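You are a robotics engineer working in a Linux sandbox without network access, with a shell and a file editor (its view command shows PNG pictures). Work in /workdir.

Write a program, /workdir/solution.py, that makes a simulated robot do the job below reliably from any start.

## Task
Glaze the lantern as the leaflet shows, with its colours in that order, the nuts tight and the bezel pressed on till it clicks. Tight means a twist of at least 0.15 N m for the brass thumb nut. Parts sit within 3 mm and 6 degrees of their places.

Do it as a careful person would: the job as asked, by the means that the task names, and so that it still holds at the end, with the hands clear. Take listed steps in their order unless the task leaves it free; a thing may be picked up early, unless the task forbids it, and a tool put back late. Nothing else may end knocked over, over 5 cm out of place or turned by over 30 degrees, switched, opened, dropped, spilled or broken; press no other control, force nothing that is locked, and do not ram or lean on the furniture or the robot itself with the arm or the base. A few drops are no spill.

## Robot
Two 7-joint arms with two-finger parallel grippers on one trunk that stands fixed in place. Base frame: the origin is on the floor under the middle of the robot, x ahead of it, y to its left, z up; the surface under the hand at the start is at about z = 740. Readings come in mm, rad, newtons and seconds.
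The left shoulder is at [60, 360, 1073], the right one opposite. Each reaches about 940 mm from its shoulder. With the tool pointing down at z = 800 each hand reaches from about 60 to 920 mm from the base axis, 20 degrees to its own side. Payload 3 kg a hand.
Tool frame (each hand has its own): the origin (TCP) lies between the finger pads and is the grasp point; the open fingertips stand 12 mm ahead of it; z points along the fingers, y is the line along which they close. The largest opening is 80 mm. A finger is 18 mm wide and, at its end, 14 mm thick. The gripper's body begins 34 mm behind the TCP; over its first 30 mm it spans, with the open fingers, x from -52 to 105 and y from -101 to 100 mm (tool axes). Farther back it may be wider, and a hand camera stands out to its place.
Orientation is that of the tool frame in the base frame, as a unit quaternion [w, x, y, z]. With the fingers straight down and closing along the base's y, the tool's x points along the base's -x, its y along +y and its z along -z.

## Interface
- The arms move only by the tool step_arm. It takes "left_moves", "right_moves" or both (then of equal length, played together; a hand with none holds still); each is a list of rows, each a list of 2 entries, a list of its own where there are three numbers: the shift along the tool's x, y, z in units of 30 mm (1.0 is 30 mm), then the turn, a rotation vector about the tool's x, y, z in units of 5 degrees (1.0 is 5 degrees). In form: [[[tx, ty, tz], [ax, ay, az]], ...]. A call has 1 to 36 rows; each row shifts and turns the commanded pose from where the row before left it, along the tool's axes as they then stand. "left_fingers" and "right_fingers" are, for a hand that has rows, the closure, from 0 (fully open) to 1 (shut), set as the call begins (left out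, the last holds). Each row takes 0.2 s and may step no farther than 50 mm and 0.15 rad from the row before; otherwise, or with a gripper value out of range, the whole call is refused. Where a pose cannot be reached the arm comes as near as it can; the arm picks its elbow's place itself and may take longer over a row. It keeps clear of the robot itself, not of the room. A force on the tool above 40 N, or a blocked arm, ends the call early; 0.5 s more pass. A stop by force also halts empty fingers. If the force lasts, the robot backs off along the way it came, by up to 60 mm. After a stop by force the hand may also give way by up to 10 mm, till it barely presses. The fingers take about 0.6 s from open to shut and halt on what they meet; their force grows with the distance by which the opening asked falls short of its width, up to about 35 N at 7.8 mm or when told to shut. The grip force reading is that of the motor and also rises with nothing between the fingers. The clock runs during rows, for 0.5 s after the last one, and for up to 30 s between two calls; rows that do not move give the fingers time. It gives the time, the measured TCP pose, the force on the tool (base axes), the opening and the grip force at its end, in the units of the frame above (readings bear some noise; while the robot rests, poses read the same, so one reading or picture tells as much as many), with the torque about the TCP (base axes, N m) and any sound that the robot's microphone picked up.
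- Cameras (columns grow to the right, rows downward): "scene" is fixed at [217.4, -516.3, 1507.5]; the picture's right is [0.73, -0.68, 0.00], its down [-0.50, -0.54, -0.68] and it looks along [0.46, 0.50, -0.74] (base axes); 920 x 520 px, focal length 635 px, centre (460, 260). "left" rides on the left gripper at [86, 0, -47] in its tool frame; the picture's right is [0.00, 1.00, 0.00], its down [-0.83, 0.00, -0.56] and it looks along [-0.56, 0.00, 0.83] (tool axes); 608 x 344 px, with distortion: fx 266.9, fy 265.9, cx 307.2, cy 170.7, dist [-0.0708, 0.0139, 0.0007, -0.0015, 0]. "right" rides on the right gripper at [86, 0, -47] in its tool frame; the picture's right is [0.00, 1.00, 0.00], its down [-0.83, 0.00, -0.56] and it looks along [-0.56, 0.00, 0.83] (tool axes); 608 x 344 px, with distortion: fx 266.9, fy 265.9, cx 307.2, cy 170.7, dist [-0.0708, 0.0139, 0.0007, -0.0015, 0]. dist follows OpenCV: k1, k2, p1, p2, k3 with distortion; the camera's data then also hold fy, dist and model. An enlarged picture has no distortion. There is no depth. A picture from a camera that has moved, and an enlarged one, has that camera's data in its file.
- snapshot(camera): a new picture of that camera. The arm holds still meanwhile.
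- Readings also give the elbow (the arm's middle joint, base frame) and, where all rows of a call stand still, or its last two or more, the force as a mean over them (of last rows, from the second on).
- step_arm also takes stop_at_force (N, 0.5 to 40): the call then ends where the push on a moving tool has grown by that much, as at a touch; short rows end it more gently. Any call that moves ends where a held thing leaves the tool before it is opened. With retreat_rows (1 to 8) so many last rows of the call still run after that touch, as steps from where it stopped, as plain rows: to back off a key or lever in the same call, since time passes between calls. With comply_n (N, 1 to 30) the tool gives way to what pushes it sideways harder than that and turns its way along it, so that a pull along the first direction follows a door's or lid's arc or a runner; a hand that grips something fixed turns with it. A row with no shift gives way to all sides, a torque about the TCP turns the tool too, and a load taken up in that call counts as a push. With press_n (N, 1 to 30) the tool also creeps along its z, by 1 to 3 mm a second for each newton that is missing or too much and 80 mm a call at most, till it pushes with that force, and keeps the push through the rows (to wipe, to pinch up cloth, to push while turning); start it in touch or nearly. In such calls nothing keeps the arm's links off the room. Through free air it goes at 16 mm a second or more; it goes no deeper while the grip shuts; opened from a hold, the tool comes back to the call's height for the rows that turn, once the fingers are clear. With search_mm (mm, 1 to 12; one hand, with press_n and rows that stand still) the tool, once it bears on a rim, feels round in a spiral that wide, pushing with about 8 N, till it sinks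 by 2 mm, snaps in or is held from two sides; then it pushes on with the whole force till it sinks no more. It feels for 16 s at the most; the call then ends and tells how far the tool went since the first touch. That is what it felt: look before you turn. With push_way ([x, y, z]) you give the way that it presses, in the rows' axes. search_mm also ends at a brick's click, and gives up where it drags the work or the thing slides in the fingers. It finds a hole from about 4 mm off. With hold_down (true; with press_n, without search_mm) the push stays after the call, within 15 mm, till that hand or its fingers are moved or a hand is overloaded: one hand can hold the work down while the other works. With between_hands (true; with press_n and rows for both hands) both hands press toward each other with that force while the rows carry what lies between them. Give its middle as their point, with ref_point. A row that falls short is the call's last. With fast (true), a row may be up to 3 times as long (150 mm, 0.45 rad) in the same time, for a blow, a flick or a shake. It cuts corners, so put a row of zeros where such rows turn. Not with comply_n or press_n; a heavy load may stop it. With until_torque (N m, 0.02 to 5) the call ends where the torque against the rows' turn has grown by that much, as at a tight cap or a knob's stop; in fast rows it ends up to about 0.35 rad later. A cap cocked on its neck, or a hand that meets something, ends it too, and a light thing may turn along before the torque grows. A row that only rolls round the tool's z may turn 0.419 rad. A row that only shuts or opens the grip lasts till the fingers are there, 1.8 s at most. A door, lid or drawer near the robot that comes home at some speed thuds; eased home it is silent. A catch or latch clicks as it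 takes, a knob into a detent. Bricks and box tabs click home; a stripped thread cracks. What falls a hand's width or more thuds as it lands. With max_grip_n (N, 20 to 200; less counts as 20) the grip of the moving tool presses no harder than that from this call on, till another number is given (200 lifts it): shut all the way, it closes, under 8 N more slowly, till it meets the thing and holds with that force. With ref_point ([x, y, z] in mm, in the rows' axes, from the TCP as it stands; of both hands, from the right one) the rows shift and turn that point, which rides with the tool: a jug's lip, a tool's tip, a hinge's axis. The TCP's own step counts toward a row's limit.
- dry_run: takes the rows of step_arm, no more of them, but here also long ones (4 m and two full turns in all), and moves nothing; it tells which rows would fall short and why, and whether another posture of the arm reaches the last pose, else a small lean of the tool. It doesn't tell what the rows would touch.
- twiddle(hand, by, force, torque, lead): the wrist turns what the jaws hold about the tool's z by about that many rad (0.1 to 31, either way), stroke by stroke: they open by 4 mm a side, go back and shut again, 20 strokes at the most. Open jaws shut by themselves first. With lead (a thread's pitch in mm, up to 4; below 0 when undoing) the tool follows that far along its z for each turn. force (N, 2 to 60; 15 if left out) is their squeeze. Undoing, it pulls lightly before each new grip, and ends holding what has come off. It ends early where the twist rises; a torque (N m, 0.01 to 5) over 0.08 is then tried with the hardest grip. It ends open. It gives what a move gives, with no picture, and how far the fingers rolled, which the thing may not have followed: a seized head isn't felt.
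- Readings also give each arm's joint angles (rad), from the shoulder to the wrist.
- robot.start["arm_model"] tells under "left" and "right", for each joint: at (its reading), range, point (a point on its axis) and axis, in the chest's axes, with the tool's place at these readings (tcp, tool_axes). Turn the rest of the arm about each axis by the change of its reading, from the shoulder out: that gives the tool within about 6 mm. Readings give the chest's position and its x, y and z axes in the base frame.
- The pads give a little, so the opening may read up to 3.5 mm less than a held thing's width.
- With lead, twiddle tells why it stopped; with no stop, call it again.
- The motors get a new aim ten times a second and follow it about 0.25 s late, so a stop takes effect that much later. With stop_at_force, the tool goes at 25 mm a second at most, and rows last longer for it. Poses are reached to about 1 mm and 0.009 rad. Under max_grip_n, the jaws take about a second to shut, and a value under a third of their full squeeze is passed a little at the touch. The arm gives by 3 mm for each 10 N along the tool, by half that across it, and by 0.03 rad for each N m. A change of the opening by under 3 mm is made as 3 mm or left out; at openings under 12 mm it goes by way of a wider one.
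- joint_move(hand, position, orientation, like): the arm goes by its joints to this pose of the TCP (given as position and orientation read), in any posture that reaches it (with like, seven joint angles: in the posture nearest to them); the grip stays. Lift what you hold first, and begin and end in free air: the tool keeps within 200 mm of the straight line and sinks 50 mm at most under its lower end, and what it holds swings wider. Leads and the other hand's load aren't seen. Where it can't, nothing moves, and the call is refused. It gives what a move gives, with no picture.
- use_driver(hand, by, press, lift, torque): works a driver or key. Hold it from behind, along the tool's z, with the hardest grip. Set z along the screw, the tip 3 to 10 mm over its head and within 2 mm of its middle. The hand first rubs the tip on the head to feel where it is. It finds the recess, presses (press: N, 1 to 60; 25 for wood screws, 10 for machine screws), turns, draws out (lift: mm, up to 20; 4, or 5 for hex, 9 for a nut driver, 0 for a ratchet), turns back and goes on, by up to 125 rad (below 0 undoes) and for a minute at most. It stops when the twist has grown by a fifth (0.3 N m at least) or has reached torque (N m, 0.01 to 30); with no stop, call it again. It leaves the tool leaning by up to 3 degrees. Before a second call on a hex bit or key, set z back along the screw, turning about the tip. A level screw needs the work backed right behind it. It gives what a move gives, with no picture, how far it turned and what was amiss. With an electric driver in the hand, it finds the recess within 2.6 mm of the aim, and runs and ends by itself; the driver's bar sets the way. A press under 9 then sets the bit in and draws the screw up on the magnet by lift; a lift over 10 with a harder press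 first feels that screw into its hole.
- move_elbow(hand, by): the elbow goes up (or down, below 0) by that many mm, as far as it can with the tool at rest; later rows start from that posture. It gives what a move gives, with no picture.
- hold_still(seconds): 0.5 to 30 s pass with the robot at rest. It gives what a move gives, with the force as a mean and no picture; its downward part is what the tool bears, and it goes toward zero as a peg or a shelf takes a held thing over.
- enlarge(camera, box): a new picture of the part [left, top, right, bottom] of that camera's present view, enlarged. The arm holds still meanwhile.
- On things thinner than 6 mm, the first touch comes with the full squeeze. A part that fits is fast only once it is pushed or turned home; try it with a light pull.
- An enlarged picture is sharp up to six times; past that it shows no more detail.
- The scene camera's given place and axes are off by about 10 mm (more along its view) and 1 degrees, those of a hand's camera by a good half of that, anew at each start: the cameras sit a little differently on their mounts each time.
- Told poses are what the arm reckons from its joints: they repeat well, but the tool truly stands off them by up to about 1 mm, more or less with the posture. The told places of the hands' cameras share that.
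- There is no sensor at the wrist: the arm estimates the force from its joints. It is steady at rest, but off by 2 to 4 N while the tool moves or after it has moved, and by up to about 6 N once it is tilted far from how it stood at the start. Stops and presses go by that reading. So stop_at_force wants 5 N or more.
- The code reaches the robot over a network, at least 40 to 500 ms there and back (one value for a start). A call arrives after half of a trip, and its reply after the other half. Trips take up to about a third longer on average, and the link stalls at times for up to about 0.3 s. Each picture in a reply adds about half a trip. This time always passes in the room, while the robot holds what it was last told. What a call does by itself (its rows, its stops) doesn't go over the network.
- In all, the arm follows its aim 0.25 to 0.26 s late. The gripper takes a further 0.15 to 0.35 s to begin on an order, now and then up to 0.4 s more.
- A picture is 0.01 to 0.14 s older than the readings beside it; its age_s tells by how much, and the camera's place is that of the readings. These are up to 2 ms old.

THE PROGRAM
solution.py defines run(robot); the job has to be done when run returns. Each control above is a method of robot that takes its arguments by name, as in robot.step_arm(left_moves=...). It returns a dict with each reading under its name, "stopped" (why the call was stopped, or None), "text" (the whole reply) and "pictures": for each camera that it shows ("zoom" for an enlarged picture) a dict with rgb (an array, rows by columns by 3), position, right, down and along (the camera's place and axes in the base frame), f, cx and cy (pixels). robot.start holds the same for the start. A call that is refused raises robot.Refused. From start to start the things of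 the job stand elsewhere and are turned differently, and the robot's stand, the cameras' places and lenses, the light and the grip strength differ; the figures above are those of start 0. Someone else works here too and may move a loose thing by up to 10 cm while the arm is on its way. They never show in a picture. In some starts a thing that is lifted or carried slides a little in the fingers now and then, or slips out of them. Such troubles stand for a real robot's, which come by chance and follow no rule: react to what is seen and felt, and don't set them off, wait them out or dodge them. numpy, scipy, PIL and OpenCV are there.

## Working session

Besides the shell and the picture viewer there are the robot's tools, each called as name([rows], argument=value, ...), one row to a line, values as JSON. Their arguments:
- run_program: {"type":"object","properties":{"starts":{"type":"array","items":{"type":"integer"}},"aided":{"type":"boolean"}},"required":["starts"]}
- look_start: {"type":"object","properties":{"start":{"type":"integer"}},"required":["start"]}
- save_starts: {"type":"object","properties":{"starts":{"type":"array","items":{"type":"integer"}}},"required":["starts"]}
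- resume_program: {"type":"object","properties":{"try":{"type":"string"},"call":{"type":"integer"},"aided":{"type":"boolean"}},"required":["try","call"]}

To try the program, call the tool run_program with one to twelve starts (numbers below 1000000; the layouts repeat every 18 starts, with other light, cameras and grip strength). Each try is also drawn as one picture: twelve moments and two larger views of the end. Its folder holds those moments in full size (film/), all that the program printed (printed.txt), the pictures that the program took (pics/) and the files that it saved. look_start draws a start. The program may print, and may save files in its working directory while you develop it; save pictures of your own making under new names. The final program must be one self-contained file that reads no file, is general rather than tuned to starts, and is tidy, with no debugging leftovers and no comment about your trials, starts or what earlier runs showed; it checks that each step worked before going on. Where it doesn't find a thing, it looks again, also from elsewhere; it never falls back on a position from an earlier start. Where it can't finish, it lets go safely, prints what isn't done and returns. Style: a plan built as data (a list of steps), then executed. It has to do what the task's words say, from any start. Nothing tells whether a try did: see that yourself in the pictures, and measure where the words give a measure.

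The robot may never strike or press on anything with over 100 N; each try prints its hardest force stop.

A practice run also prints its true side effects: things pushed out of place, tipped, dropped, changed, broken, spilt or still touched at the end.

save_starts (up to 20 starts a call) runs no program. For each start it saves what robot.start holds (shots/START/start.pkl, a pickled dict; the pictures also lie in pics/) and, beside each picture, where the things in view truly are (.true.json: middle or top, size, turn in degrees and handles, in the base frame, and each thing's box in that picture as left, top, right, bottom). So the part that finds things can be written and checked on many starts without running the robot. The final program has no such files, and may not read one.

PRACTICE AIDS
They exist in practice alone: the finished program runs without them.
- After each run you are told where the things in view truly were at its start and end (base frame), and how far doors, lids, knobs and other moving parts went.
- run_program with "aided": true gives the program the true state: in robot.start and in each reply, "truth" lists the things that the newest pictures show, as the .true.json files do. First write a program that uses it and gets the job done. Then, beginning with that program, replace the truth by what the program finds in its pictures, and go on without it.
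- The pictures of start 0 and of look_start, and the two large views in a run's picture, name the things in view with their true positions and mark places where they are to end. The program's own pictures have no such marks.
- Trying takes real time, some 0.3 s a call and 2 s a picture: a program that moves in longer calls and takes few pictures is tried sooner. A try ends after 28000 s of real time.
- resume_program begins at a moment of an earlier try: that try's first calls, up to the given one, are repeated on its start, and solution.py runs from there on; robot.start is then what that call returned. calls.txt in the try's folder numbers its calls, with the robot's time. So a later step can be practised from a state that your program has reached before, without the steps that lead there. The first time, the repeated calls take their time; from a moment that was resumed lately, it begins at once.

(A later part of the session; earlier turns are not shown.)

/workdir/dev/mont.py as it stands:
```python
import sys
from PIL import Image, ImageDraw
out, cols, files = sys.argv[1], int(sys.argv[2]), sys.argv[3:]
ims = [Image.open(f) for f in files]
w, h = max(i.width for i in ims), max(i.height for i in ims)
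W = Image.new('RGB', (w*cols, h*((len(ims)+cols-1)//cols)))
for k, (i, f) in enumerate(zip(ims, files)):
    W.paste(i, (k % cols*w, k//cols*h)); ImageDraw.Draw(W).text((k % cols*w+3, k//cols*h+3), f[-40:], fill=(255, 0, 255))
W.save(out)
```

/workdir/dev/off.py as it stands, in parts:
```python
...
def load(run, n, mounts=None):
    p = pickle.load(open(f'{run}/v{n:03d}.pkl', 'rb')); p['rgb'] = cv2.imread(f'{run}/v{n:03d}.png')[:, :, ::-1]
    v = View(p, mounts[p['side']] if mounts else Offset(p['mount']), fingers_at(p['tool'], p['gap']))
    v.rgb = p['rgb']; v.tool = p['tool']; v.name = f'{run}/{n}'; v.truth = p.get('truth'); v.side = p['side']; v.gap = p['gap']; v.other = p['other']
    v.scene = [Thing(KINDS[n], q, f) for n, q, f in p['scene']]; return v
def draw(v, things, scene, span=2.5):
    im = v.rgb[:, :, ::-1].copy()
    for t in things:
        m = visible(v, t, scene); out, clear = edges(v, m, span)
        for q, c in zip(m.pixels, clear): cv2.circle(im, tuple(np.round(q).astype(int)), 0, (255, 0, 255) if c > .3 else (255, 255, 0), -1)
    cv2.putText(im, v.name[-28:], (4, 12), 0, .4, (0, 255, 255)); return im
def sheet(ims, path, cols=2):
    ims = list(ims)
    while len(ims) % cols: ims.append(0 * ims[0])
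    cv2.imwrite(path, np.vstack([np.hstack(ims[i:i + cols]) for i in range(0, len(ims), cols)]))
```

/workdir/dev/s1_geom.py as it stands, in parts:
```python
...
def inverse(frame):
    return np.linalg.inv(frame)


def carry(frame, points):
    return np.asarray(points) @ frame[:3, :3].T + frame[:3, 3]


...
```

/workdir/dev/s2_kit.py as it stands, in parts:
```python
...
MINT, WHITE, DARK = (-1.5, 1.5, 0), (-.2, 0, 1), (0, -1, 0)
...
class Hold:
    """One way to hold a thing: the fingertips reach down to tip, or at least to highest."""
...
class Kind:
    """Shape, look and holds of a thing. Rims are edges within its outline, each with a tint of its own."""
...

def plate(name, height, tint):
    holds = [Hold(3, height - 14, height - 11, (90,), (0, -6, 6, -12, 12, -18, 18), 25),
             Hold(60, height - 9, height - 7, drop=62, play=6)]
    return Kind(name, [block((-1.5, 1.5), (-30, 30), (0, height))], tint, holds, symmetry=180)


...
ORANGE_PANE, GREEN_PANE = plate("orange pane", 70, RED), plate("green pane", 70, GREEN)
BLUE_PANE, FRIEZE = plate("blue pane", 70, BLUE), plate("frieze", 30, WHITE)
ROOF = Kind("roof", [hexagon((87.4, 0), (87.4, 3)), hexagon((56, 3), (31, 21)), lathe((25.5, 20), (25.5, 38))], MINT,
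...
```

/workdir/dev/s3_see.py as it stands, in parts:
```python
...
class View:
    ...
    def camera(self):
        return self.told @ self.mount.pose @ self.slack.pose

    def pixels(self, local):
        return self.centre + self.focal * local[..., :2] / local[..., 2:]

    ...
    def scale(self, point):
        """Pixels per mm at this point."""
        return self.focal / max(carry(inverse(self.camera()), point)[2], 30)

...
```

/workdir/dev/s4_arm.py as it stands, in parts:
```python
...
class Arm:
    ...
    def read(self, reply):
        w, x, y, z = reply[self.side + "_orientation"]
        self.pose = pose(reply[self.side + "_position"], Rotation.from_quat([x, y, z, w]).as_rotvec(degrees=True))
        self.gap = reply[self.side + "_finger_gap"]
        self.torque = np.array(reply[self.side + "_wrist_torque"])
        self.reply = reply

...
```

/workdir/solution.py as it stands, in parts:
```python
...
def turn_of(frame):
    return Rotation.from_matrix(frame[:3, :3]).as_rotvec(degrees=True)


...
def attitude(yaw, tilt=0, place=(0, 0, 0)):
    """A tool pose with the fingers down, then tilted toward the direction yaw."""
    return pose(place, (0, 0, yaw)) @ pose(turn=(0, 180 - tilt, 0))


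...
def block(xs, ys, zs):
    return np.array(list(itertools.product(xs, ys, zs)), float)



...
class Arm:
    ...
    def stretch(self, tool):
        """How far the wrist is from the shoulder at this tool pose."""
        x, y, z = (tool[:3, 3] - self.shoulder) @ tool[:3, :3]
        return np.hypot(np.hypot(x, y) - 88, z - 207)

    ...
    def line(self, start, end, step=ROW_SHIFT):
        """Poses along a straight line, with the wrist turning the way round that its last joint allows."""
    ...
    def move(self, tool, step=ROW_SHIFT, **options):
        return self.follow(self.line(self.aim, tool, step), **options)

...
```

run_program(starts=[0,3,5,6,8,11,12,13], aided=true)

```text
start 0: the program ran to its end; ended at 429 s after 255 calls; force stops 0; side effects: none; picture: runs/015_start0/film.png
truly, at the start (base frame, mm): battery candle middle [750.0, 200.0, 805.0], turned 0.0 degrees; glass chimney middle [842.0, 180.0, 807.0], turned 0.0 degrees; orange lantern pane middle [670.0, 205.0, 795.0], turned -90.0 degrees; leaded frieze middle [670.0, -405.0, 775.0], turned -90.0 degrees; green lantern pane middle [670.0, 25.0, 795.0], turned -90.0 degrees; leaded frieze middle [670.0, -225.0, 775.0], turned -90.0 degrees; blue lantern pane middle [670.0, 115.0, 795.0], turned -90.0 degrees; leaded frieze middle [670.0, -315.0, 775.0], turned -90.0 degrees; orange lantern pane middle [605.0, 115.0, 795.0], turned -90.0 degrees; leaded frieze middle [605.0, -315.0, 775.0], turned -90.0 degrees; green lantern pane middle [605.0, 205.0, 795.0], turned -90.0 degrees; leaded frieze middle [605.0, -405.0, 775.0], turned -90.0 degrees; blue lantern pane middle [605.0, 25.0, 795.0], turned -90.0 degrees; leaded frieze middle [605.0, -225.0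, 775.0], turned -90.0 degrees; lantern roof middle [798.0, -345.0, 779.0], turned -90.0 degrees; red glass roundel middle [750.0, 100.0, 780.0], turned 0.0 degrees
truly, at the end (base frame, mm): battery candle middle [771.0, -100.0, 819.0], turned 0.0 degrees; glass chimney middle [771.0, -101.0, 821.0], turned -2.0 degrees; orange lantern pane middle [831.0, -100.0, 809.0], turned -90.0 degrees; leaded frieze middle [830.0, -100.0, 859.0], turned -90.0 degrees; green lantern pane middle [740.0, -153.0, 809.0], turned -29.0 degrees; leaded frieze middle [670.0, -225.0, 775.0], turned -90.0 degrees; blue lantern pane middle [801.0, -153.0, 809.0], turned -150.0 degrees; leaded frieze middle [670.0, -315.0, 775.0], turned -90.0 degrees; orange lantern pane middle [710.0, -100.0, 809.0], turned -90.0 degrees; leaded frieze middle [605.0, -315.0, 775.0], turned -90.0 degrees; green lantern pane middle [800.0, -48.0, 809.0], turned 150.0 degrees; leaded frieze middle [605.0, -405.0, 775.0], turned -90.0 degrees; blue lantern pane middle [740.0, -48.0, 809.0], turned -150.0 degrees; leaded frieze middle [605.0, -224.0, 780.0], turned -90.0 degrees; lantern roof middle [798.0, -345.0, 779.0], turned -90.0 degrees; red glass roundel middle [750.0, 100.0, 780.0], turned 0.0 degrees
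Stopped: the frieze does not go in. Not fitted: frieze, frieze, frieze, frieze, frieze, roof, nut, nut, nut, roundel, bezel.

start 3: the program ran to its end; ended at 476 s after 277 calls; force stops 0; side effects: none; picture: runs/015_start3/film.png
truly, at the start (base frame, mm): battery candle middle [750.0, 150.0, 805.0], turned 0.0 degrees; glass chimney middle [842.0, 130.0, 807.0], turned 0.0 degrees; orange lantern pane middle [670.0, 155.0, 795.0], turned -90.0 degrees; leaded frieze middle [670.0, -455.0, 775.0], turned -90.0 degrees; green lantern pane middle [670.0, -25.0, 795.0], turned -90.0 degrees; leaded frieze middle [670.0, -275.0, 775.0], turned -90.0 degrees; blue lantern pane middle [670.0, 65.0, 795.0], turned -90.0 degrees; leaded frieze middle [670.0, -365.0, 775.0], turned -90.0 degrees; orange lantern pane middle [605.0, 65.0, 795.0], turned -90.0 degrees; leaded frieze middle [605.0, -365.0, 775.0], turned -90.0 degrees; green lantern pane middle [605.0, 155.0, 795.0], turned -90.0 degrees; leaded frieze middle [605.0, -455.0, 775.0], turned -90.0 degrees; blue lantern pane middle [605.0, -25.0, 795.0], turned -90.0 degrees; leaded frieze middle [605.0, -275.0, 775.0], turned -90.0 degrees; lantern roof middle [798.0, -395.0, 779.0], turned -90.0 degrees; red glass roundel middle [750.0, 50.0, 780.0], turned 0.0 degrees
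truly, at the end (base frame, mm): battery candle middle [770.0, -151.0, 819.0], turned 0.0 degrees; glass chimney middle [769.0, -150.0, 821.0], turned 15.0 degrees; orange lantern pane middle [831.0, -150.0, 809.0], turned -90.0 degrees; leaded frieze middle [831.0, -150.0, 859.0], turned -90.0 degrees; green lantern pane middle [801.0, -97.0, 809.0], turned -30.0 degrees; leaded frieze middle [800.0, -202.0, 859.0], turned -150.0 degrees; blue lantern pane middle [801.0, -203.0, 809.0], turned -150.0 degrees; leaded frieze middle [669.0, -366.0, 780.0], turned -88.0 degrees; orange lantern pane middle [709.0, -150.0, 809.0], turned -90.0 degrees; leaded frieze middle [605.0, -365.0, 775.0], turned -90.0 degrees; green lantern pane middle [740.0, -203.0, 809.0], turned -30.0 degrees; leaded frieze middle [605.0, -455.0, 775.0], turned -90.0 degrees; blue lantern pane middle [740.0, -97.0, 809.0], turned -150.0 degrees; leaded frieze middle [801.0, -97.0, 859.0], turned -30.0 degrees; lantern roof middle [798.0, -395.0, 779.0], turned -90.0 degrees; red glass roundel middle [750.0, 50.0, 780.0], turned 0.0 degrees
Stopped: the frieze does not go in. Not fitted: frieze, frieze, frieze, roof, nut, nut, nut, roundel, bezel.

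start 5: the program ran to its end; ended at 546 s after 297 calls; force stops 0; side effects: none; picture: runs/015_start5/film.png
truly, at the start (base frame, mm): battery candle middle [750.0, 100.0, 805.0], turned 0.0 degrees; glass chimney middle [842.0, 80.0, 807.0], turned 0.0 degrees; orange lantern pane middle [670.0, 105.0, 795.0], turned -90.0 degrees; leaded frieze middle [670.0, -505.0, 775.0], turned -90.0 degrees; green lantern pane middle [670.0, -75.0, 795.0], turned -90.0 degrees; leaded frieze middle [670.0, -325.0, 775.0], turned -90.0 degrees; blue lantern pane middle [670.0, 15.0, 795.0], turned -90.0 degrees; leaded frieze middle [670.0, -415.0, 775.0], turned -90.0 degrees; orange lantern pane middle [605.0, 15.0, 795.0], turned -90.0 degrees; leaded frieze middle [605.0, -415.0, 775.0], turned -90.0 degrees; green lantern pane middle [605.0, 105.0, 795.0], turned -90.0 degrees; leaded frieze middle [605.0, -505.0, 775.0], turned -90.0 degrees; blue lantern pane middle [605.0, -75.0, 795.0], turned -90.0 degrees; leaded frieze middle [605.0, -325.0, 775.0], turned -90.0 degrees; lantern roof middle [798.0, -445.0, 779.0], turned -90.0 degrees; red glass roundel middle [750.0, 0.0, 780.0], turned 0.0 degrees
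truly, at the end (base frame, mm): battery candle middle [770.0, -200.0, 819.0], turned 45.0 degrees; glass chimney middle [771.0, -200.0, 821.0], turned 31.0 degrees; orange lantern pane middle [831.0, -200.0, 809.0], turned -90.0 degrees; leaded frieze middle [670.0, -505.0, 775.0], turned -90.0 degrees; green lantern pane middle [801.0, -147.0, 809.0], turned -30.0 degrees; leaded frieze middle [800.0, -148.0, 859.0], turned -30.0 degrees; blue lantern pane middle [740.0, -147.0, 809.0], turned -150.0 degrees; leaded frieze middle [800.0, -252.0, 859.0], turned -150.0 degrees; orange lantern pane middle [709.0, -199.0, 809.0], turned -90.0 degrees; leaded frieze middle [607.0, -415.0, 780.0], turned -87.0 degrees; green lantern pane middle [740.0, -252.0, 809.0], turned -30.0 degrees; leaded frieze middle [605.0, -505.0, 775.0], turned -90.0 degrees; blue lantern pane middle [801.0, -252.0, 809.0], turned -150.0 degrees; leaded frieze middle [831.0, -200.0, 859.0], turned -90.0 degrees; lantern roof middle [798.0, -445.0, 779.0], turned -90.0 degrees; red glass roundel middle [750.0, 0.0, 780.0], turned 0.0 degrees
Stopped: the frieze does not go in. Not fitted: frieze, frieze, frieze, roof, nut, nut, nut, roundel, bezel.

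start 6: the program ran to its end; ended at 490 s after 243 calls; force stops 0; side effects: none; picture: runs/015_start6/film.png
truly, at the start (base frame, mm): battery candle middle [750.0, 200.0, 805.0], turned 0.0 degrees; glass chimney middle [842.0, 180.0, 807.0], turned 0.0 degrees; orange lantern pane middle [670.0, 205.0, 795.0], turned -90.0 degrees; leaded frieze middle [670.0, -405.0, 775.0], turned -90.0 degrees; green lantern pane middle [670.0, 25.0, 795.0], turned -90.0 degrees; leaded frieze middle [670.0, -225.0, 775.0], turned -90.0 degrees; blue lantern pane middle [670.0, 115.0, 795.0], turned -90.0 degrees; leaded frieze middle [670.0, -315.0, 775.0], turned -90.0 degrees; orange lantern pane middle [605.0, 115.0, 795.0], turned -90.0 degrees; leaded frieze middle [605.0, -315.0, 775.0], turned -90.0 degrees; green lantern pane middle [605.0, 205.0, 795.0], turned -90.0 degrees; leaded frieze middle [605.0, -405.0, 775.0], turned -90.0 degrees; blue lantern pane middle [605.0, 25.0, 795.0], turned -90.0 degrees; leaded frieze middle [605.0, -225.0, 775.0], turned -90.0 degrees; lantern roof middle [798.0, -345.0, 779.0], turned -90.0 degrees; red glass roundel middle [750.0, 100.0, 780.0], turned 0.0 degrees
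truly, at the end (base frame, mm): battery candle middle [770.0, -100.0, 819.0], turned 0.0 degrees; glass chimney middle [770.0, -101.0, 821.0], turned 0.0 degrees; orange lantern pane middle [710.0, -100.0, 809.0], turned -90.0 degrees; leaded frieze middle [670.0, -405.0, 775.0], turned -90.0 degrees; green lantern pane middle [740.0, -152.0, 809.0], turned -30.0 degrees; leaded frieze middle [670.0, -225.0, 775.0], turned -90.0 degrees; blue lantern pane middle [801.0, -152.0, 809.0], turned -150.0 degrees; leaded frieze middle [670.0, -315.0, 775.0], turned -90.0 degrees; orange lantern pane middle [831.0, -100.0, 809.0], turned -90.0 degrees; leaded frieze middle [605.0, -315.0, 775.0], turned -90.0 degrees; green lantern pane middle [800.0, -48.0, 809.0], turned 150.0 degrees; leaded frieze middle [831.0, -100.0, 859.0], turned -90.0 degrees; blue lantern pane middle [740.0, -47.0, 809.0], turned -149.0 degrees; leaded frieze middle [620.0, -225.0, 768.0], turned -91.0 degrees; lantern roof middle [798.0, -345.0, 779.0], turned -90.0 degrees; red glass roundel middle [750.0, 100.0, 780.0], turned 0.0 degrees
Stopped: the frieze does not go in. Not fitted: frieze, frieze, frieze, frieze, frieze, roof, nut, nut, nut, roundel, bezel.

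start 8: the program ran to its end; ended at 425 s after 224 calls; force stops 0; side effects: none; picture: runs/015_start8/film.png
truly, at the start (base frame, mm): battery candle middle [750.0, 50.0, 805.0], turned 0.0 degrees; glass chimney middle [842.0, 30.0, 807.0], turned 0.0 degrees; orange lantern pane middle [670.0, 55.0, 795.0], turned -90.0 degrees; leaded frieze middle [670.0, -555.0, 775.0], turned -90.0 degrees; green lantern pane middle [670.0, -125.0, 795.0], turned -90.0 degrees; leaded frieze middle [670.0, -375.0, 775.0], turned -90.0 degrees; blue lantern pane middle [670.0, -35.0, 795.0], turned -90.0 degrees; leaded frieze middle [670.0, -465.0, 775.0], turned -90.0 degrees; orange lantern pane middle [605.0, -35.0, 795.0], turned -90.0 degrees; leaded frieze middle [605.0, -465.0, 775.0], turned -90.0 degrees; green lantern pane middle [605.0, 55.0, 795.0], turned -90.0 degrees; leaded frieze middle [605.0, -555.0, 775.0], turned -90.0 degrees; blue lantern pane middle [605.0, -125.0, 795.0], turned -90.0 degrees; leaded frieze middle [605.0, -375.0, 775.0], turned -90.0 degrees; lantern roof middle [798.0, -495.0, 779.0], turned -90.0 degrees; red glass roundel middle [750.0, -50.0, 780.0], turned 0.0 degrees
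truly, at the end (base frame, mm): battery candle middle [770.0, -251.0, 819.0], turned 0.0 degrees; glass chimney middle [770.0, -251.0, 821.0], turned 15.0 degrees; orange lantern pane middle [831.0, -250.0, 809.0], turned -90.0 degrees; leaded frieze middle [670.0, -555.0, 775.0], turned -90.0 degrees; green lantern pane middle [739.0, -302.0, 809.0], turned -30.0 degrees; leaded frieze middle [670.0, -373.0, 780.0], turned -89.0 degrees; blue lantern pane middle [801.0, -302.0, 809.0], turned -150.0 degrees; leaded frieze middle [670.0, -465.0, 775.0], turned -90.0 degrees; orange lantern pane middle [710.0, -250.0, 809.0], turned -90.0 degrees; leaded frieze middle [605.0, -465.0, 775.0], turned -90.0 degrees; green lantern pane middle [801.0, -198.0, 809.0], turned -30.0 degrees; leaded frieze middle [605.0, -555.0, 775.0], turned -90.0 degrees; blue lantern pane middle [739.0, -197.0, 809.0], turned -150.0 degrees; leaded frieze middle [605.0, -375.0, 775.0], turned -90.0 degrees; lantern roof middle [798.0, -495.0, 779.0], turned -90.0 degrees; red glass roundel middle [750.0, -50.0, 780.0], turned 0.0 degrees
Stopped: the frieze does not go in. Not fitted: frieze, frieze, frieze, frieze, frieze, frieze, roof, nut, nut, nut, roundel, bezel.

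start 11: the program ran to its end; ended at 455 s after 257 calls; force stops 0; side effects: none; picture: runs/015_start11/film.png
truly, at the start (base frame, mm): battery candle middle [750.0, 250.0, 805.0], turned 0.0 degrees; glass chimney middle [842.0, 230.0, 807.0], turned 0.0 degrees; orange lantern pane middle [670.0, 255.0, 795.0], turned -90.0 degrees; leaded frieze middle [670.0, -355.0, 775.0], turned -90.0 degrees; green lantern pane middle [670.0, 75.0, 795.0], turned -90.0 degrees; leaded frieze middle [670.0, -175.0, 775.0], turned -90.0 degrees; blue lantern pane middle [670.0, 165.0, 795.0], turned -90.0 degrees; leaded frieze middle [670.0, -265.0, 775.0], turned -90.0 degrees; orange lantern pane middle [605.0, 165.0, 795.0], turned -90.0 degrees; leaded frieze middle [605.0, -265.0, 775.0], turned -90.0 degrees; green lantern pane middle [605.0, 255.0, 795.0], turned -90.0 degrees; leaded frieze middle [605.0, -355.0, 775.0], turned -90.0 degrees; blue lantern pane middle [605.0, 75.0, 795.0], turned -90.0 degrees; leaded frieze middle [605.0, -175.0, 775.0], turned -90.0 degrees; lantern roof middle [798.0, -295.0, 779.0], turned -90.0 degrees; red glass roundel middle [750.0, 150.0, 780.0], turned 0.0 degrees
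truly, at the end (base frame, mm): battery candle middle [770.0, -50.0, 819.0], turned 30.0 degrees; glass chimney middle [771.0, -50.0, 821.0], turned 0.0 degrees; orange lantern pane middle [710.0, -51.0, 809.0], turned -90.0 degrees; leaded frieze middle [670.0, -355.0, 775.0], turned -90.0 degrees; green lantern pane middle [740.0, -103.0, 809.0], turned -30.0 degrees; leaded frieze middle [670.0, -175.0, 775.0], turned -90.0 degrees; blue lantern pane middle [739.0, 2.0, 809.0], turned 30.0 degrees; leaded frieze middle [670.0, -265.0, 775.0], turned -90.0 degrees; orange lantern pane middle [831.0, -50.0, 809.0], turned -90.0 degrees; leaded frieze middle [605.0, -265.0, 775.0], turned -90.0 degrees; green lantern pane middle [801.0, 2.0, 809.0], turned -30.0 degrees; leaded frieze middle [831.0, -51.0, 859.0], turned -90.0 degrees; blue lantern pane middle [801.0, -103.0, 809.0], turned -150.0 degrees; leaded frieze middle [618.0, -176.0, 768.0], turned -90.0 degrees; lantern roof middle [798.0, -295.0, 779.0], turned -90.0 degrees; red glass roundel middle [750.0, 150.0, 780.0], turned 0.0 degrees
Stopped: the frieze does not go in. Not fitted: frieze, frieze, frieze, frieze, frieze, roof, nut, nut, nut, roundel, bezel.

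start 12: the program ran to its end; ended at 539 s after 253 calls; force stops 0; side effects: none; picture: runs/015_start12/film.png
truly, at the start (base frame, mm): battery candle middle [750.0, 250.0, 805.0], turned 0.0 degrees; glass chimney middle [842.0, 230.0, 807.0], turned 0.0 degrees; orange lantern pane middle [670.0, 255.0, 795.0], turned -90.0 degrees; leaded frieze middle [670.0, -355.0, 775.0], turned -90.0 degrees; green lantern pane middle [670.0, 75.0, 795.0], turned -90.0 degrees; leaded frieze middle [670.0, -175.0, 775.0], turned -90.0 degrees; blue lantern pane middle [670.0, 165.0, 795.0], turned -90.0 degrees; leaded frieze middle [670.0, -265.0, 775.0], turned -90.0 degrees; orange lantern pane middle [605.0, 165.0, 795.0], turned -90.0 degrees; leaded frieze middle [605.0, -265.0, 775.0], turned -90.0 degrees; green lantern pane middle [605.0, 255.0, 795.0], turned -90.0 degrees; leaded frieze middle [605.0, -355.0, 775.0], turned -90.0 degrees; blue lantern pane middle [605.0, 75.0, 795.0], turned -90.0 degrees; leaded frieze middle [605.0, -175.0, 775.0], turned -90.0 degrees; lantern roof middle [798.0, -295.0, 779.0], turned -90.0 degrees; red glass roundel middle [750.0, 150.0, 780.0], turned 0.0 degrees
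truly, at the end (base frame, mm): battery candle middle [770.0, -49.0, 819.0], turned 30.0 degrees; glass chimney middle [770.0, -49.0, 821.0], turned -3.0 degrees; orange lantern pane middle [710.0, -50.0, 809.0], turned -90.0 degrees; leaded frieze middle [670.0, -355.0, 775.0], turned -90.0 degrees; green lantern pane middle [740.0, -102.0, 809.0], turned -30.0 degrees; leaded frieze middle [670.0, -175.0, 775.0], turned -90.0 degrees; blue lantern pane middle [740.0, 3.0, 809.0], turned 30.0 degrees; leaded frieze middle [670.0, -265.0, 775.0], turned -90.0 degrees; orange lantern pane middle [831.0, -50.0, 809.0], turned -90.0 degrees; leaded frieze middle [605.0, -265.0, 775.0], turned -90.0 degrees; green lantern pane middle [800.0, 3.0, 809.0], turned -30.0 degrees; leaded frieze middle [831.0, -49.0, 859.0], turned -89.0 degrees; blue lantern pane middle [801.0, -102.0, 809.0], turned -150.0 degrees; leaded frieze middle [605.0, -175.0, 775.0], turned -90.0 degrees; lantern roof middle [798.0, -295.0, 779.0], turned -90.0 degrees; red glass roundel middle [750.0, 150.0, 780.0], turned 0.0 degrees
Stopped: the left arm did not get through. Not fitted: frieze, frieze, frieze, frieze, frieze, roof, nut, nut, nut, roundel, bezel.

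start 13: the program ran to its end; ended at 435 s after 221 calls; force stops 0; side effects: none; picture: runs/015_start13/film.png
truly, at the start (base frame, mm): battery candle middle [800.0, 250.0, 805.0], turned 0.0 degrees; glass chimney middle [892.0, 230.0, 807.0], turned 0.0 degrees; orange lantern pane middle [720.0, 255.0, 795.0], turned -90.0 degrees; leaded frieze middle [720.0, -355.0, 775.0], turned -90.0 degrees; green lantern pane middle [720.0, 75.0, 795.0], turned -90.0 degrees; leaded frieze middle [720.0, -175.0, 775.0], turned -90.0 degrees; blue lantern pane middle [720.0, 165.0, 795.0], turned -90.0 degrees; leaded frieze middle [720.0, -265.0, 775.0], turned -90.0 degrees; orange lantern pane middle [655.0, 165.0, 795.0], turned -90.0 degrees; leaded frieze middle [655.0, -265.0, 775.0], turned -90.0 degrees; green lantern pane middle [655.0, 255.0, 795.0], turned -90.0 degrees; leaded frieze middle [655.0, -355.0, 775.0], turned -90.0 degrees; blue lantern pane middle [655.0, 75.0, 795.0], turned -90.0 degrees; leaded frieze middle [655.0, -175.0, 775.0], turned -90.0 degrees; lantern roof middle [848.0, -295.0, 779.0], turned -90.0 degrees; red glass roundel middle [800.0, 150.0, 780.0], turned 0.0 degrees
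truly, at the end (base frame, mm): battery candle middle [821.0, -50.0, 819.0], turned 58.0 degrees; glass chimney middle [820.0, -49.0, 821.0], turned 1.0 degrees; orange lantern pane middle [760.0, -50.0, 809.0], turned -90.0 degrees; leaded frieze middle [881.0, -51.0, 859.0], turned -90.0 degrees; green lantern pane middle [789.0, -102.0, 809.0], turned 151.0 degrees; leaded frieze middle [720.0, -175.0, 775.0], turned -90.0 degrees; blue lantern pane middle [790.0, 3.0, 809.0], turned 30.0 degrees; leaded frieze middle [720.0, -265.0, 775.0], turned -90.0 degrees; orange lantern pane middle [881.0, -50.0, 809.0], turned -90.0 degrees; leaded frieze middle [655.0, -265.0, 775.0], turned -90.0 degrees; green lantern pane middle [851.0, 2.0, 809.0], turned -30.0 degrees; leaded frieze middle [655.0, -355.0, 775.0], turned -90.0 degrees; blue lantern pane middle [850.0, -103.0, 809.0], turned -150.0 degrees; leaded frieze middle [655.0, -175.0, 775.0], turned -90.0 degrees; lantern roof middle [848.0, -295.0, 779.0], turned -90.0 degrees; red glass roundel middle [800.0, 150.0, 780.0], turned 0.0 degrees
Stopped: the left arm did not get through. Not fitted: frieze, frieze, frieze, frieze, frieze, roof, nut, nut, nut, roundel, bezel.
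```

```bash
cd /workdir; cat > dev/lg.sh <<'EOF'
#!/bin/bash
# lg.sh RUN START FROMSTEP [TOSTEP] [all]: log lines of these steps
f=/workdir/runs/$1_start$2/log.txt
awk -v a=$3 -v b=${4:-$3} '/ == /{n=$3} n!=""&&n>=a&&n<=b' $f | { if [ -z "$5" ]; then grep -v -E '^ *[0-9]+ +(\.[mg] . [0-9]+ ok|sup)'; else cat; fi; } | sed -e 's/(.* hand): the force on the tool changed.*//' -e 's/  */ /g' | cut -c1-170
EOF
chmod +x dev/lg.sh; dev/lg.sh 015 0 8 9; dev/lg.sh 015 8 8 | head -24;  dev/lg.sh 015 12 9 9 all | tail -8; dev/lg.sh 015 13 9 9 all | tail -8
```

```text
 342 == 8 frieze -0 right cost 13 w3 tilt 30 drop 0.0 stroke 0 from [-100 -304] call 186 wall 1187
 351 .F r 5 ok [672.6 -406.6 786.8] y90 e [1.5 -0.8 -1.3] 0.3 F [0 -1 -1] Tz 0.19 gap 21.4 
 353 pick d [0.0 0.4 0.1 0.0 -0.0 -0.4] true-est [-1.1 -1.0 1.1]
 358 hover v66 sup 0.63 d [1.6 -0.4 0.1 -0.5 -0.7 0.2] base d [0.6 0.1 -0.3 -0.1] at [771.4 -100.1 758.4 0.1] true-est [-1.2 -1.1 1.0]
 361 .F r 11 NO [831.8 -103.9 902.4] y90 e [1.0 -1.3 34.0] 0.1 F [-0 0 -2] Tz 0.18 gap 2.3 row 7 
 364 hover v68 sup 0.67 d [-0.0 0.0 0.4 -0.4 -0.1 0.3] base d [-0.1 0.2 -0.1 0.0] at [771.3 -100.0 758.3 0.2] true-est [-0.6 -1.0 1.7] tilt 1
 368 .F r 11 ok [830.6 -102.1 870.9] y90 e [-0.2 0.6 3.0] 0.3 F [-1 -1 3] Tz 0.20 gap 2.3 
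 371 check v70 sup 0.32 d [-0.2 0.0 -1.7 0.0 -0.0 0.0] base d [0.1 -0.2 0.0 0.1] at [771.4 -100.2 758.3 0.3] true-est [-1.7 -0.2 3.4]
 371 == 9 frieze 60 right cost 5 w3 tilt -15 drop 0.0 stroke 0 from [-166 -125] call 208 wall 1279
 379 .F r 5 ok [604.9 -224.0 787.2] y90 e [-0.8 0.0 -0.3] 0.4 F [1 1 -0] Tz 0.13 gap 21.4 
 381 pick d [0.1 -0.1 0.0 0.0 0.0 0.5] true-est [-0.7 -0.2 1.0]
 384 hover v73 sup 0.66 d [1.0 -2.0 4.3 0.6 0.9 0.7] base d [-0.4 0.6 0.5 -0.1] at [771.0 -99.5 758.8 0.2] true-est [-2.1 -0.2 -3.1]
 387 hover v75 sup 0.62 d [0.2 0.1 0.4 -0.4 -0.3 -0.1] base d [0.0 -0.1 0.3 0.1] at [771.0 -99.6 759.1 0.3] true-est [-2.5 0.8 -4.1] tilt 1
 391 .F r 11 NO [797.7 -46.0 903.0] y150 e [-0.2 0.6 38.1] 0.2 F [0 1 -1] Tz 0.13 gap 2.3 row 5 
 392 hover v77 sup 0.67 d [0.0 -0.3 0.1 -0.2 0.2 0.1] base d [0.2 0.3 -0.2 0.0] at [771.2 -99.3 758.9 0.3] true-est [-2.3 0.3 -4.1]
 395 .F r 11 NO [796.9 -46.7 902.8] y150 e [-1.0 -0.4 38.2] 0.2 F [1 0 -1] Tz 0.09 gap 2.3 row 5 
 396 hover v79 sup 0.61 d [-0.0 0.2 0.3 -0.0 -0.0 -0.0] base d [-0.2 -0.0 0.2 0.1] at [771.1 -99.3 759.1 0.4] true-est [-2.4 -0.3 -3.5] tilt 1
 399 .F r 11 NO [797.8 -45.6 902.3] y150 e [0.7 0.3 37.8] 0.3 F [-1 -1 -1] Tz -0.03 gap 2.3 row 4 
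 400 hover v81 sup 0.68 d [0.5 -0.3 0.4 0.2 -0.0 0.0] base d [0.3 0.0 0.1 0.0] at [771.3 -99.3 759.2 0.4] true-est [-2.3 0.0 -4.2] tilt 1
 404 .F r 11 NO [798.0 -47.0 902.3] y150 e [-0.3 -0.1 38.2] 0.2 F [0 -0 -1] Tz 0.07 gap 2.3 row 5 
 405 hover v83 sup 0.60 d [-0.1 0.0 -0.3 0.2 -0.0 0.0] base d [0.1 0.1 0.0 -0.1] at [771.4 -99.2 759.2 0.3] true-est [-2.7 -0.0 -3.2] tilt 1
 408 .F r 11 NO [798.3 -45.6 902.4] y149 e [0.1 -0.0 38.0] 0.2 F [1 1 -0] Tz -0.04 gap 2.3 row 5 
 409 hover v85 sup 0.63 d [-0.2 0.1 -0.6 0.4 -0.0 -0.1] base d [-0.2 -0.1 -0.2 -0.0] at [771.2 -99.3 759.0 0.3] true-est [-2.1 -0.3 -3.7] tilt 1
 412 .F r 11 NO [797.2 -47.6 902.7] y149 e [-0.1 -0.7 37.9] 0.5 F [1 0 -1] Tz -0.08 gap 2.3 row 5 
 422 .F r 9 NO [604.4 -221.4 796.0] y90 e [0.1 0.1 14.2] 0.1 F [1 0 -0] Tz 0.05 gap 2.3 row 7 
 429 END wall 1456
 360 == 8 frieze -0 right cost 1 w3 tilt 0 drop 0.0 stroke 0 from [-99 -125] call 180 wall 1150
 367 .F r 5 ok [668.9 -375.3 788.9] y90 e [-0.4 -0.2 0.6] 0.4 F [-1 -1 2] Tz -0.05 gap 21.3 
 370 pick d [-0.8 0.2 0.0 0.0 -0.0 0.1] true-est [0.7 0.1 0.0]
 373 hover v62 sup 0.68 d [-1.0 -0.6 5.3 -0.1 -0.3 0.1] base d [-0.3 -0.1 -0.5 -0.0] at [769.1 -250.1 759.7 -0.3] true-est [0.7 0.3 -5.3]
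 378 .F r 11 NO [830.8 -250.7 873.1] y90 e [-0.0 -0.5 7.2] 0.2 F [0 0 1] Tz 0.08 gap 2.3 row 11 
 379 hover v64 sup 0.63 d [0.5 0.0 0.0 0.6 -0.1 -0.4] base d [-0.0 0.3 0.3 -0.1] at [769.1 -249.9 760.0 -0.3] true-est [1.1 0.6 -5.1]
 384 .F r 11 NO [830.9 -250.2 872.8] y90 e [0.6 -0.4 6.7] 0.4 F [-2 -0 2] Tz 0.08 gap 2.3 row 11 
 388 hover v66 sup 0.61 d [0.3 -0.8 -0.2 0.5 0.1 -0.8] base d [0.1 -0.1 -0.1 -0.0] at [769.2 -250.0 759.9 -0.3] true-est [-0.1 1.9 -4.5]
 391 .F r 11 NO [830.1 -247.9 905.1] y91 e [0.1 0.2 38.9] 0.2 F [-1 0 2] Tz 0.03 gap 2.3 row 5 
 392 hover v68 sup 0.60 d [0.2 -1.0 -0.5 0.2 0.2 -0.4] base d [-0.1 -0.0 -0.1 -0.1] at [769.1 -250.0 759.8 -0.4] true-est [-0.2 2.2 -4.3] tilt 1
 398 .F r 11 NO [830.3 -249.7 873.1] y91 e [0.7 -1.0 6.5] 0.4 F [0 -1 2] Tz 0.06 gap 2.3 row 11 
 400 hover v70 sup 0.56 d [-0.3 -0.5 0.5 -0.5 0.0 -0.4] base d [-0.2 -0.1 -0.1 0.1] at [768.9 -250.1 759.7 -0.3] true-est [0.2 2.4 -4.4] tilt 1
 403 .F r 11 NO [829.1 -247.8 904.9] y92 e [-1.4 -0.1 38.9] 0.4 F [-0 -2 2] Tz 0.05 gap 2.3 row 4 
 405 hover v72 sup 0.60 d [0.3 -0.3 -0.6 -0.5 0.0 0.1] base d [0.1 0.1 -0.3 0.0] at [769.0 -250.0 759.4 -0.3] true-est [-0.5 3.6 -3.6] tilt 1
 408 .F r 11 NO [827.8 -244.7 904.4] y92 e [-0.9 2.8 38.0] 0.7 F [-3 0 1] Tz 0.12 gap 2.3 row 5 
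 418 .F r 9 NO [669.4 -372.8 797.6] y91 e [0.2 -0.5 13.7] 0.4 F [-0 1 1] Tz -0.03 gap 2.3 row 7 
 425 END wall 1404
 523 == 9 frieze 60 left cost 4 w3 tilt 15 drop 0.0 stroke 0 from [-164 -126] call 249 wall 1553
 530 .m r 17 ok [423.6 -444.2 1051.4] y1 e [3.6 -4.2 -0.3] 0.8 F [0 1 0] Tz 0.10 gap 11.3 
 533 .m l 14 NO [612.4 -113.9 942.4] y-85 e [7.0 60.8 81.9] 6.0 F [0 1 -1] Tz 0.16 gap 21.0 
 534 .m l 5 NO [612.0 -114.2 942.6] y-85 e [6.6 60.5 82.1] 6.0 F [0 1 -1] Tz 0.18 gap 21.0 
 534 pick d [0.0 -0.0 0.0 -0.0 0.0 -0.0] true-est [-0.4 0.4 -2.0]
 539 .m l 18 ok [419.7 440.2 1049.3] y-0 e [-0.3 0.2 -2.4] 0.4 F [1 0 -1] Tz 0.12 gap 21.0 
 539 END wall 1568
 420 == 9 frieze 60 left cost 10 w3 tilt 25 drop 0.0 stroke 0 from [-166 -125] call 217 wall 1245
 426 .m r 18 ok [421.0 -440.2 1048.1] y0 e [1.0 -0.2 -1.3] 0.2 F [-0 1 1] Tz -0.14 gap 68.1 
 430 .m l 14 NO [659.8 -112.3 944.3] y-85 e [4.6 55.3 85.4] 4.6 F [-1 0 -2] Tz 0.02 gap 21.1 
 430 .m l 5 NO [659.7 -112.4 944.2] y-85 e [4.5 55.2 85.3] 4.6 F [-1 0 -2] Tz 0.04 gap 21.1 
 430 pick d [-0.0 -0.0 0.0 0.0 -0.0 -0.0] true-est [-0.3 0.1 -0.0]
 435 .m l 18 ok [419.7 440.5 1047.1] y-0 e [-0.3 0.5 -2.3] 0.3 F [-2 -1 -1] Tz 0.08 gap 21.1 
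 435 END wall 1265
```

```bash
cd /workdir; cat > dev/v1.py <<'EOF'
exec(open('/workdir/dev/off.py').read())
# v1.py RUN n n n ... : overlay the scene that the NEXT picture has (i.e. after the fit) for the kind given
run, kind = sys.argv[1], sys.argv[2]; ims = []
for n in map(int, sys.argv[3:]):
    v = load('runs/' + run, n)
    for k in (2, 1, 0):
        try: w = load('runs/' + run, n + k); break
        except Exception: pass
    sc = v.scene
    things = [t for t in sc if t.kind.name in kind.split(',')]
    ims.append(draw(v, things, sc))
sheet(ims, '/tmp/a.png', 2)
EOF
python3 dev/mont.py /tmp/a.png 2 runs/015_start8/v060.png runs/015_start8/v063.png runs/015_start8/v064.png runs/015_start0/v074.png runs/015_start0/v075.png runs/015_start0/v066.png; cat dev/kin.py | head -60
```

```text
import numpy as np, pickle
from scipy.spatial.transform import Rotation as Rot
class Kin:
    def __init__(s, start, side):
        m = start['arm_model'][side]
        s.at = np.array(m['at']); s.rng = np.array(m['range'])
        s.c = np.array(start['chest position'])
        s.pt = np.array(m['point']) + s.c; s.ax = np.array(m['axis']); s.ax /= np.linalg.norm(s.ax, axis=1)[:, None]
        s.tcp = np.array(m['tcp']) + s.c; s.R0 = np.array(m['tool_axes']).T
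    def fk(s, q):
        R, t = np.eye(3), np.zeros(3); P, A = [], []
        for i in range(7):
            p, a = R @ s.pt[i] + t, R @ s.ax[i]
            P.append(p); A.append(a)
            M = Rot.from_rotvec(a * (q[i] - s.at[i])).as_matrix()
            R, t = M @ R, M @ (t - p) + p
        return R @ s.tcp + t, R @ s.R0, np.array(P), np.array(A)
if __name__ == '__main__':
    d = pickle.load(open('shots/0/start.pkl', 'rb'))
    k = Kin(d, 'right')
    for q, p in (([0.286, 0.853, 0.101, 1.007, -0.08, 1.288, 0.375], [786.1, -99.7, 982.9]), ([0.271, 1.052, 0.101, 0.562, -0.024, 1.714, 0.326], [772.2, -122.8, 1005.2]), ([0.33, 0.555, 0.01, 1.632, -0.374, 0.482, 0.625], [789.7, -109.8, 1001.1])):
        t, R, P, A = k.fk(q); print(t - p, np.linalg.norm(P[4] - P[0]))
    for j4 in (0.1, .3, .467, .56, .7, .8, 1.0):
        t, R, P, A = k.fk([0, 0, 0, j4, 0, 1, 0]); print(j4, np.linalg.norm(P[4] - P[0]), R.T @ (P[4] - t))
    t, R, P, A = k.fk([0, 0, 0, 0, 0, 0, 0]); print(np.round(t), np.round(R, 2), np.round(P), np.round(A, 2))
    k = Kin(d, 'left')
    t, R, P, A = k.fk([0, 0, 0, 0, 0, 0, 0]); print(np.round(t), np.round(R, 2), np.round(P), np.round(A, 2))
```

View /tmp/a.png

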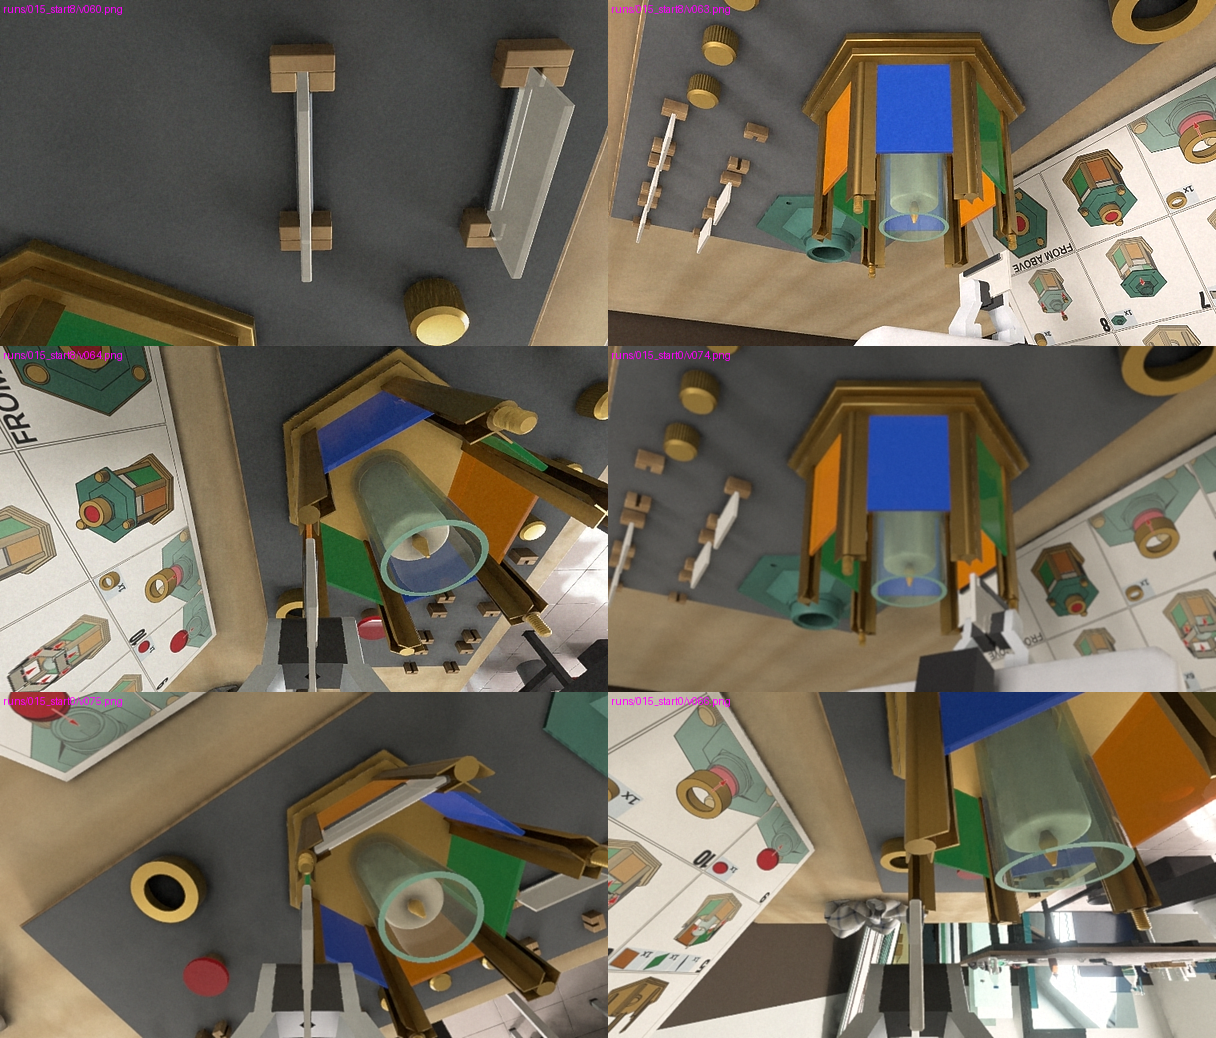

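```bash
cd /workdir; cat > dev/v2.py <<'EOF'
exec(open('/workdir/dev/off.py').read())
# crops round the frieze (true pose) in given views
ims=[]
for run,n in [('015_start8',60),('015_start8',63),('015_start0',74),('015_start0',75),('015_start3',None),('015_start5',None)]:
    ns=[n] if n else [int(l.split()[2][1:])-k for l in open(f'runs/{run}/log.txt') if ' hover' in l or ' check' in l for k in (1,0)][-24:][::4]
    for n in ns:
        v=load('runs/'+run,n)
        fr=[t for t in v.truth if 'frieze' in t['name']]
        c=[np.array(t['centre']) for t in fr]
        p=max(c,key=lambda x:x[2]) if n!=60 else min(c,key=lambda x:np.linalg.norm(x-[605,-375,775]))
        q=v.pixels(carry(inverse(v.camera()),p)).astype(int); r=int(40*v.scale(p))
        im=cv2.copyMakeBorder(v.rgb[:,:,::-1],300,300,300,300,0)[q[1]+300-r:q[1]+300+r,q[0]+300-r:q[0]+300+r]
        if im.size: ims.append(cv2.putText(cv2.resize(im,(300,300),interpolation=cv2.INTER_CUBIC),f'{run[4:]} {n}',(2,12),0,.4,(255,0,255)))
sheet(ims,'/tmp/a.png',4)
EOF
python3 dev/v2.py; python3 - <<'EOF'
import pickle
d=pickle.load(open('/workdir/shots/0/start.pkl','rb'))
import numpy as np
for s in ('left','right'): print(s, np.round(d['arm_model'][s]['range'],2).tolist())
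import json,glob
j=json.load(open(glob.glob('/workdir/shots/0/**/*scene.true.json',recursive=True)[0]))
print([x for x in (j if isinstance(j,list) else j.get('things',j)) if 'frieze' in str(x)][:1])
EOF
```

```text
left [[-2.86, 2.86], [-1.73, 1.73], [-2.86, 2.86], [0.1, 3.04], [-2.86, 2.86], [-0.58, 3.12], [-3.65, 2.08]]
right [[-2.86, 2.86], [-1.73, 1.73], [-2.86, 2.86], [0.1, 3.04], [-2.86, 2.86], [-0.58, 3.12], [-3.65, 2.08]]
[{'name': 'leaded frieze', 'centre': [670.0, -405.0, 775.0], 'size': [60.0, 5.0, 30.0], 'yaw': -90.0, 'tilt': 0, 'foot_top_z': [760.0, 790.0], 'box': [642, 414, 688, 455]}]
```

View /tmp/a.png

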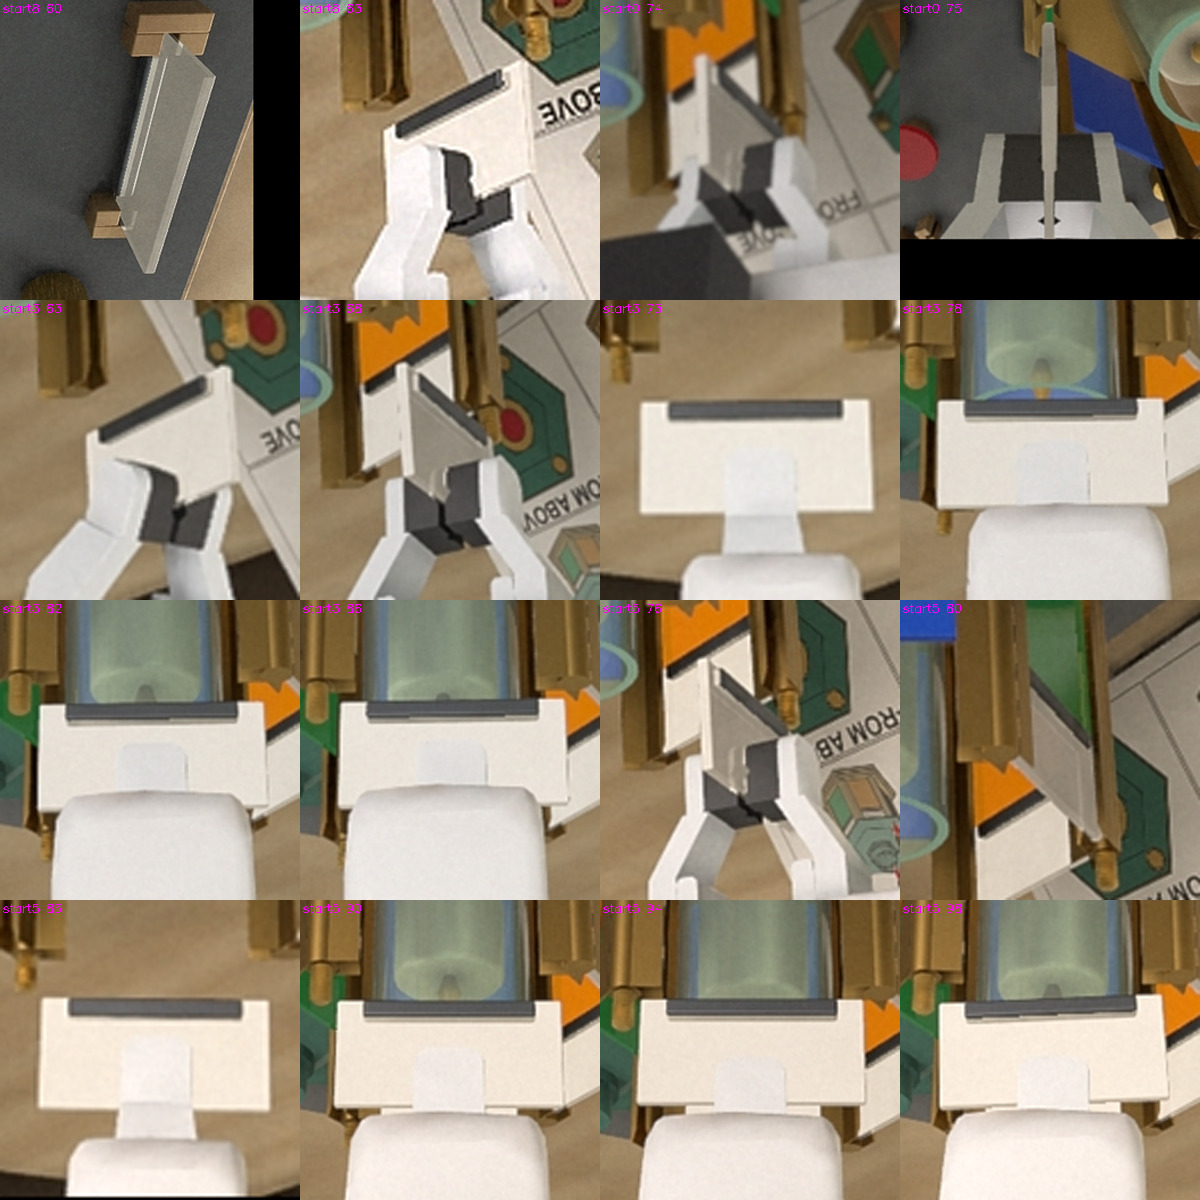

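```bash
cd /workdir; python3 - <<'EOF'
def sub(f, a, b):
    s = open(f).read(); assert s.count(a) == 1, (f, a, s.count(a)); open(f, 'w').write(s.replace(a, b))
sub('dev/s2_kit.py', '''def plate(name, height, tint):
    holds = [Hold(3, height - 14, height - 11, (90,), (0, -6, 6, -12, 12, -18, 18), 25),
             Hold(60, height - 9, height - 7, drop=62, play=6)]
    return Kind(name, [block((-1.5, 1.5), (-30, 30), (0, height))], tint, holds, symmetry=180)
''', '''def plate(name, height, tint, came=0):
    """A pane or a frieze. The dark lead came on the lower edge of a frieze shows as a notch."""
    holds = [Hold(3, height - 14, height - 11, (90,), (0, -6, 6, -12, 12, -18, 18), 25),
             Hold(60, height - 9, height - 7, drop=62, play=6)]
    feet = [block((-1.5, 1.5), (22.4 * way, 30 * way), (0, came + 1)) for way in (-1, 1) if came]
    return Kind(name, [block((-1.5, 1.5), (-30, 30), (came, height)), *feet], tint, holds, symmetry=180)
''')
sub('dev/s2_kit.py', 'plate("frieze", 30, WHITE)', 'plate("frieze", 30, WHITE, 4)')
EOF
cat dev/s[0-5]_*.py > solution.py; cat >> solution.py <<'EOF'
def run(robot):
    log = open('log.txt', 'w')
    arm = Arm(robot, 'left'); r = Arm(robot, 'right')
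    r.move(attitude(0, 0, (420, -440, 1050)))
    arm.move(attitude(-90, 0, (600, 0, 980)))
    def dry(T):
        way = arm.line(arm.aim, T, 45)
        steps = [inverse(a) @ b for a, b in zip([arm.aim] + way, way)]
        return robot.dry_run(left_moves=[[(s[:3, 3] / 30).tolist(), (turn_of(s) / 5).tolist()] for s in steps])['text']
    for tilt in (0, 15, 30):
        for x in (605, 670, 720):
            for z in (790, 950):
                for y in (-125, -175):
                    T = attitude(-90, tilt, (x, y, z))
                    print(tilt, x, y, z, round(arm.stretch(T)), dry(T)[:330].replace('\n', ' '), file=log, flush=True)
    for T in (attitude(-90, 15, (605, -100, 960)), attitude(-90, 15, (605, -175, 960)), attitude(-90, 15, (605, -175, 880))):
        ok = arm.move(T); print(ok, arm.reply['text'], file=log)
    print(robot.move_elbow(hand='left', by=-80)['text'], file=log)
    arm.aim = arm.pose; arm.read(robot.hold_still(seconds=.5))
    print(dry(T), file=log)
    robot.snapshot(camera='scene')
EOF
```

```text
(no output)
```

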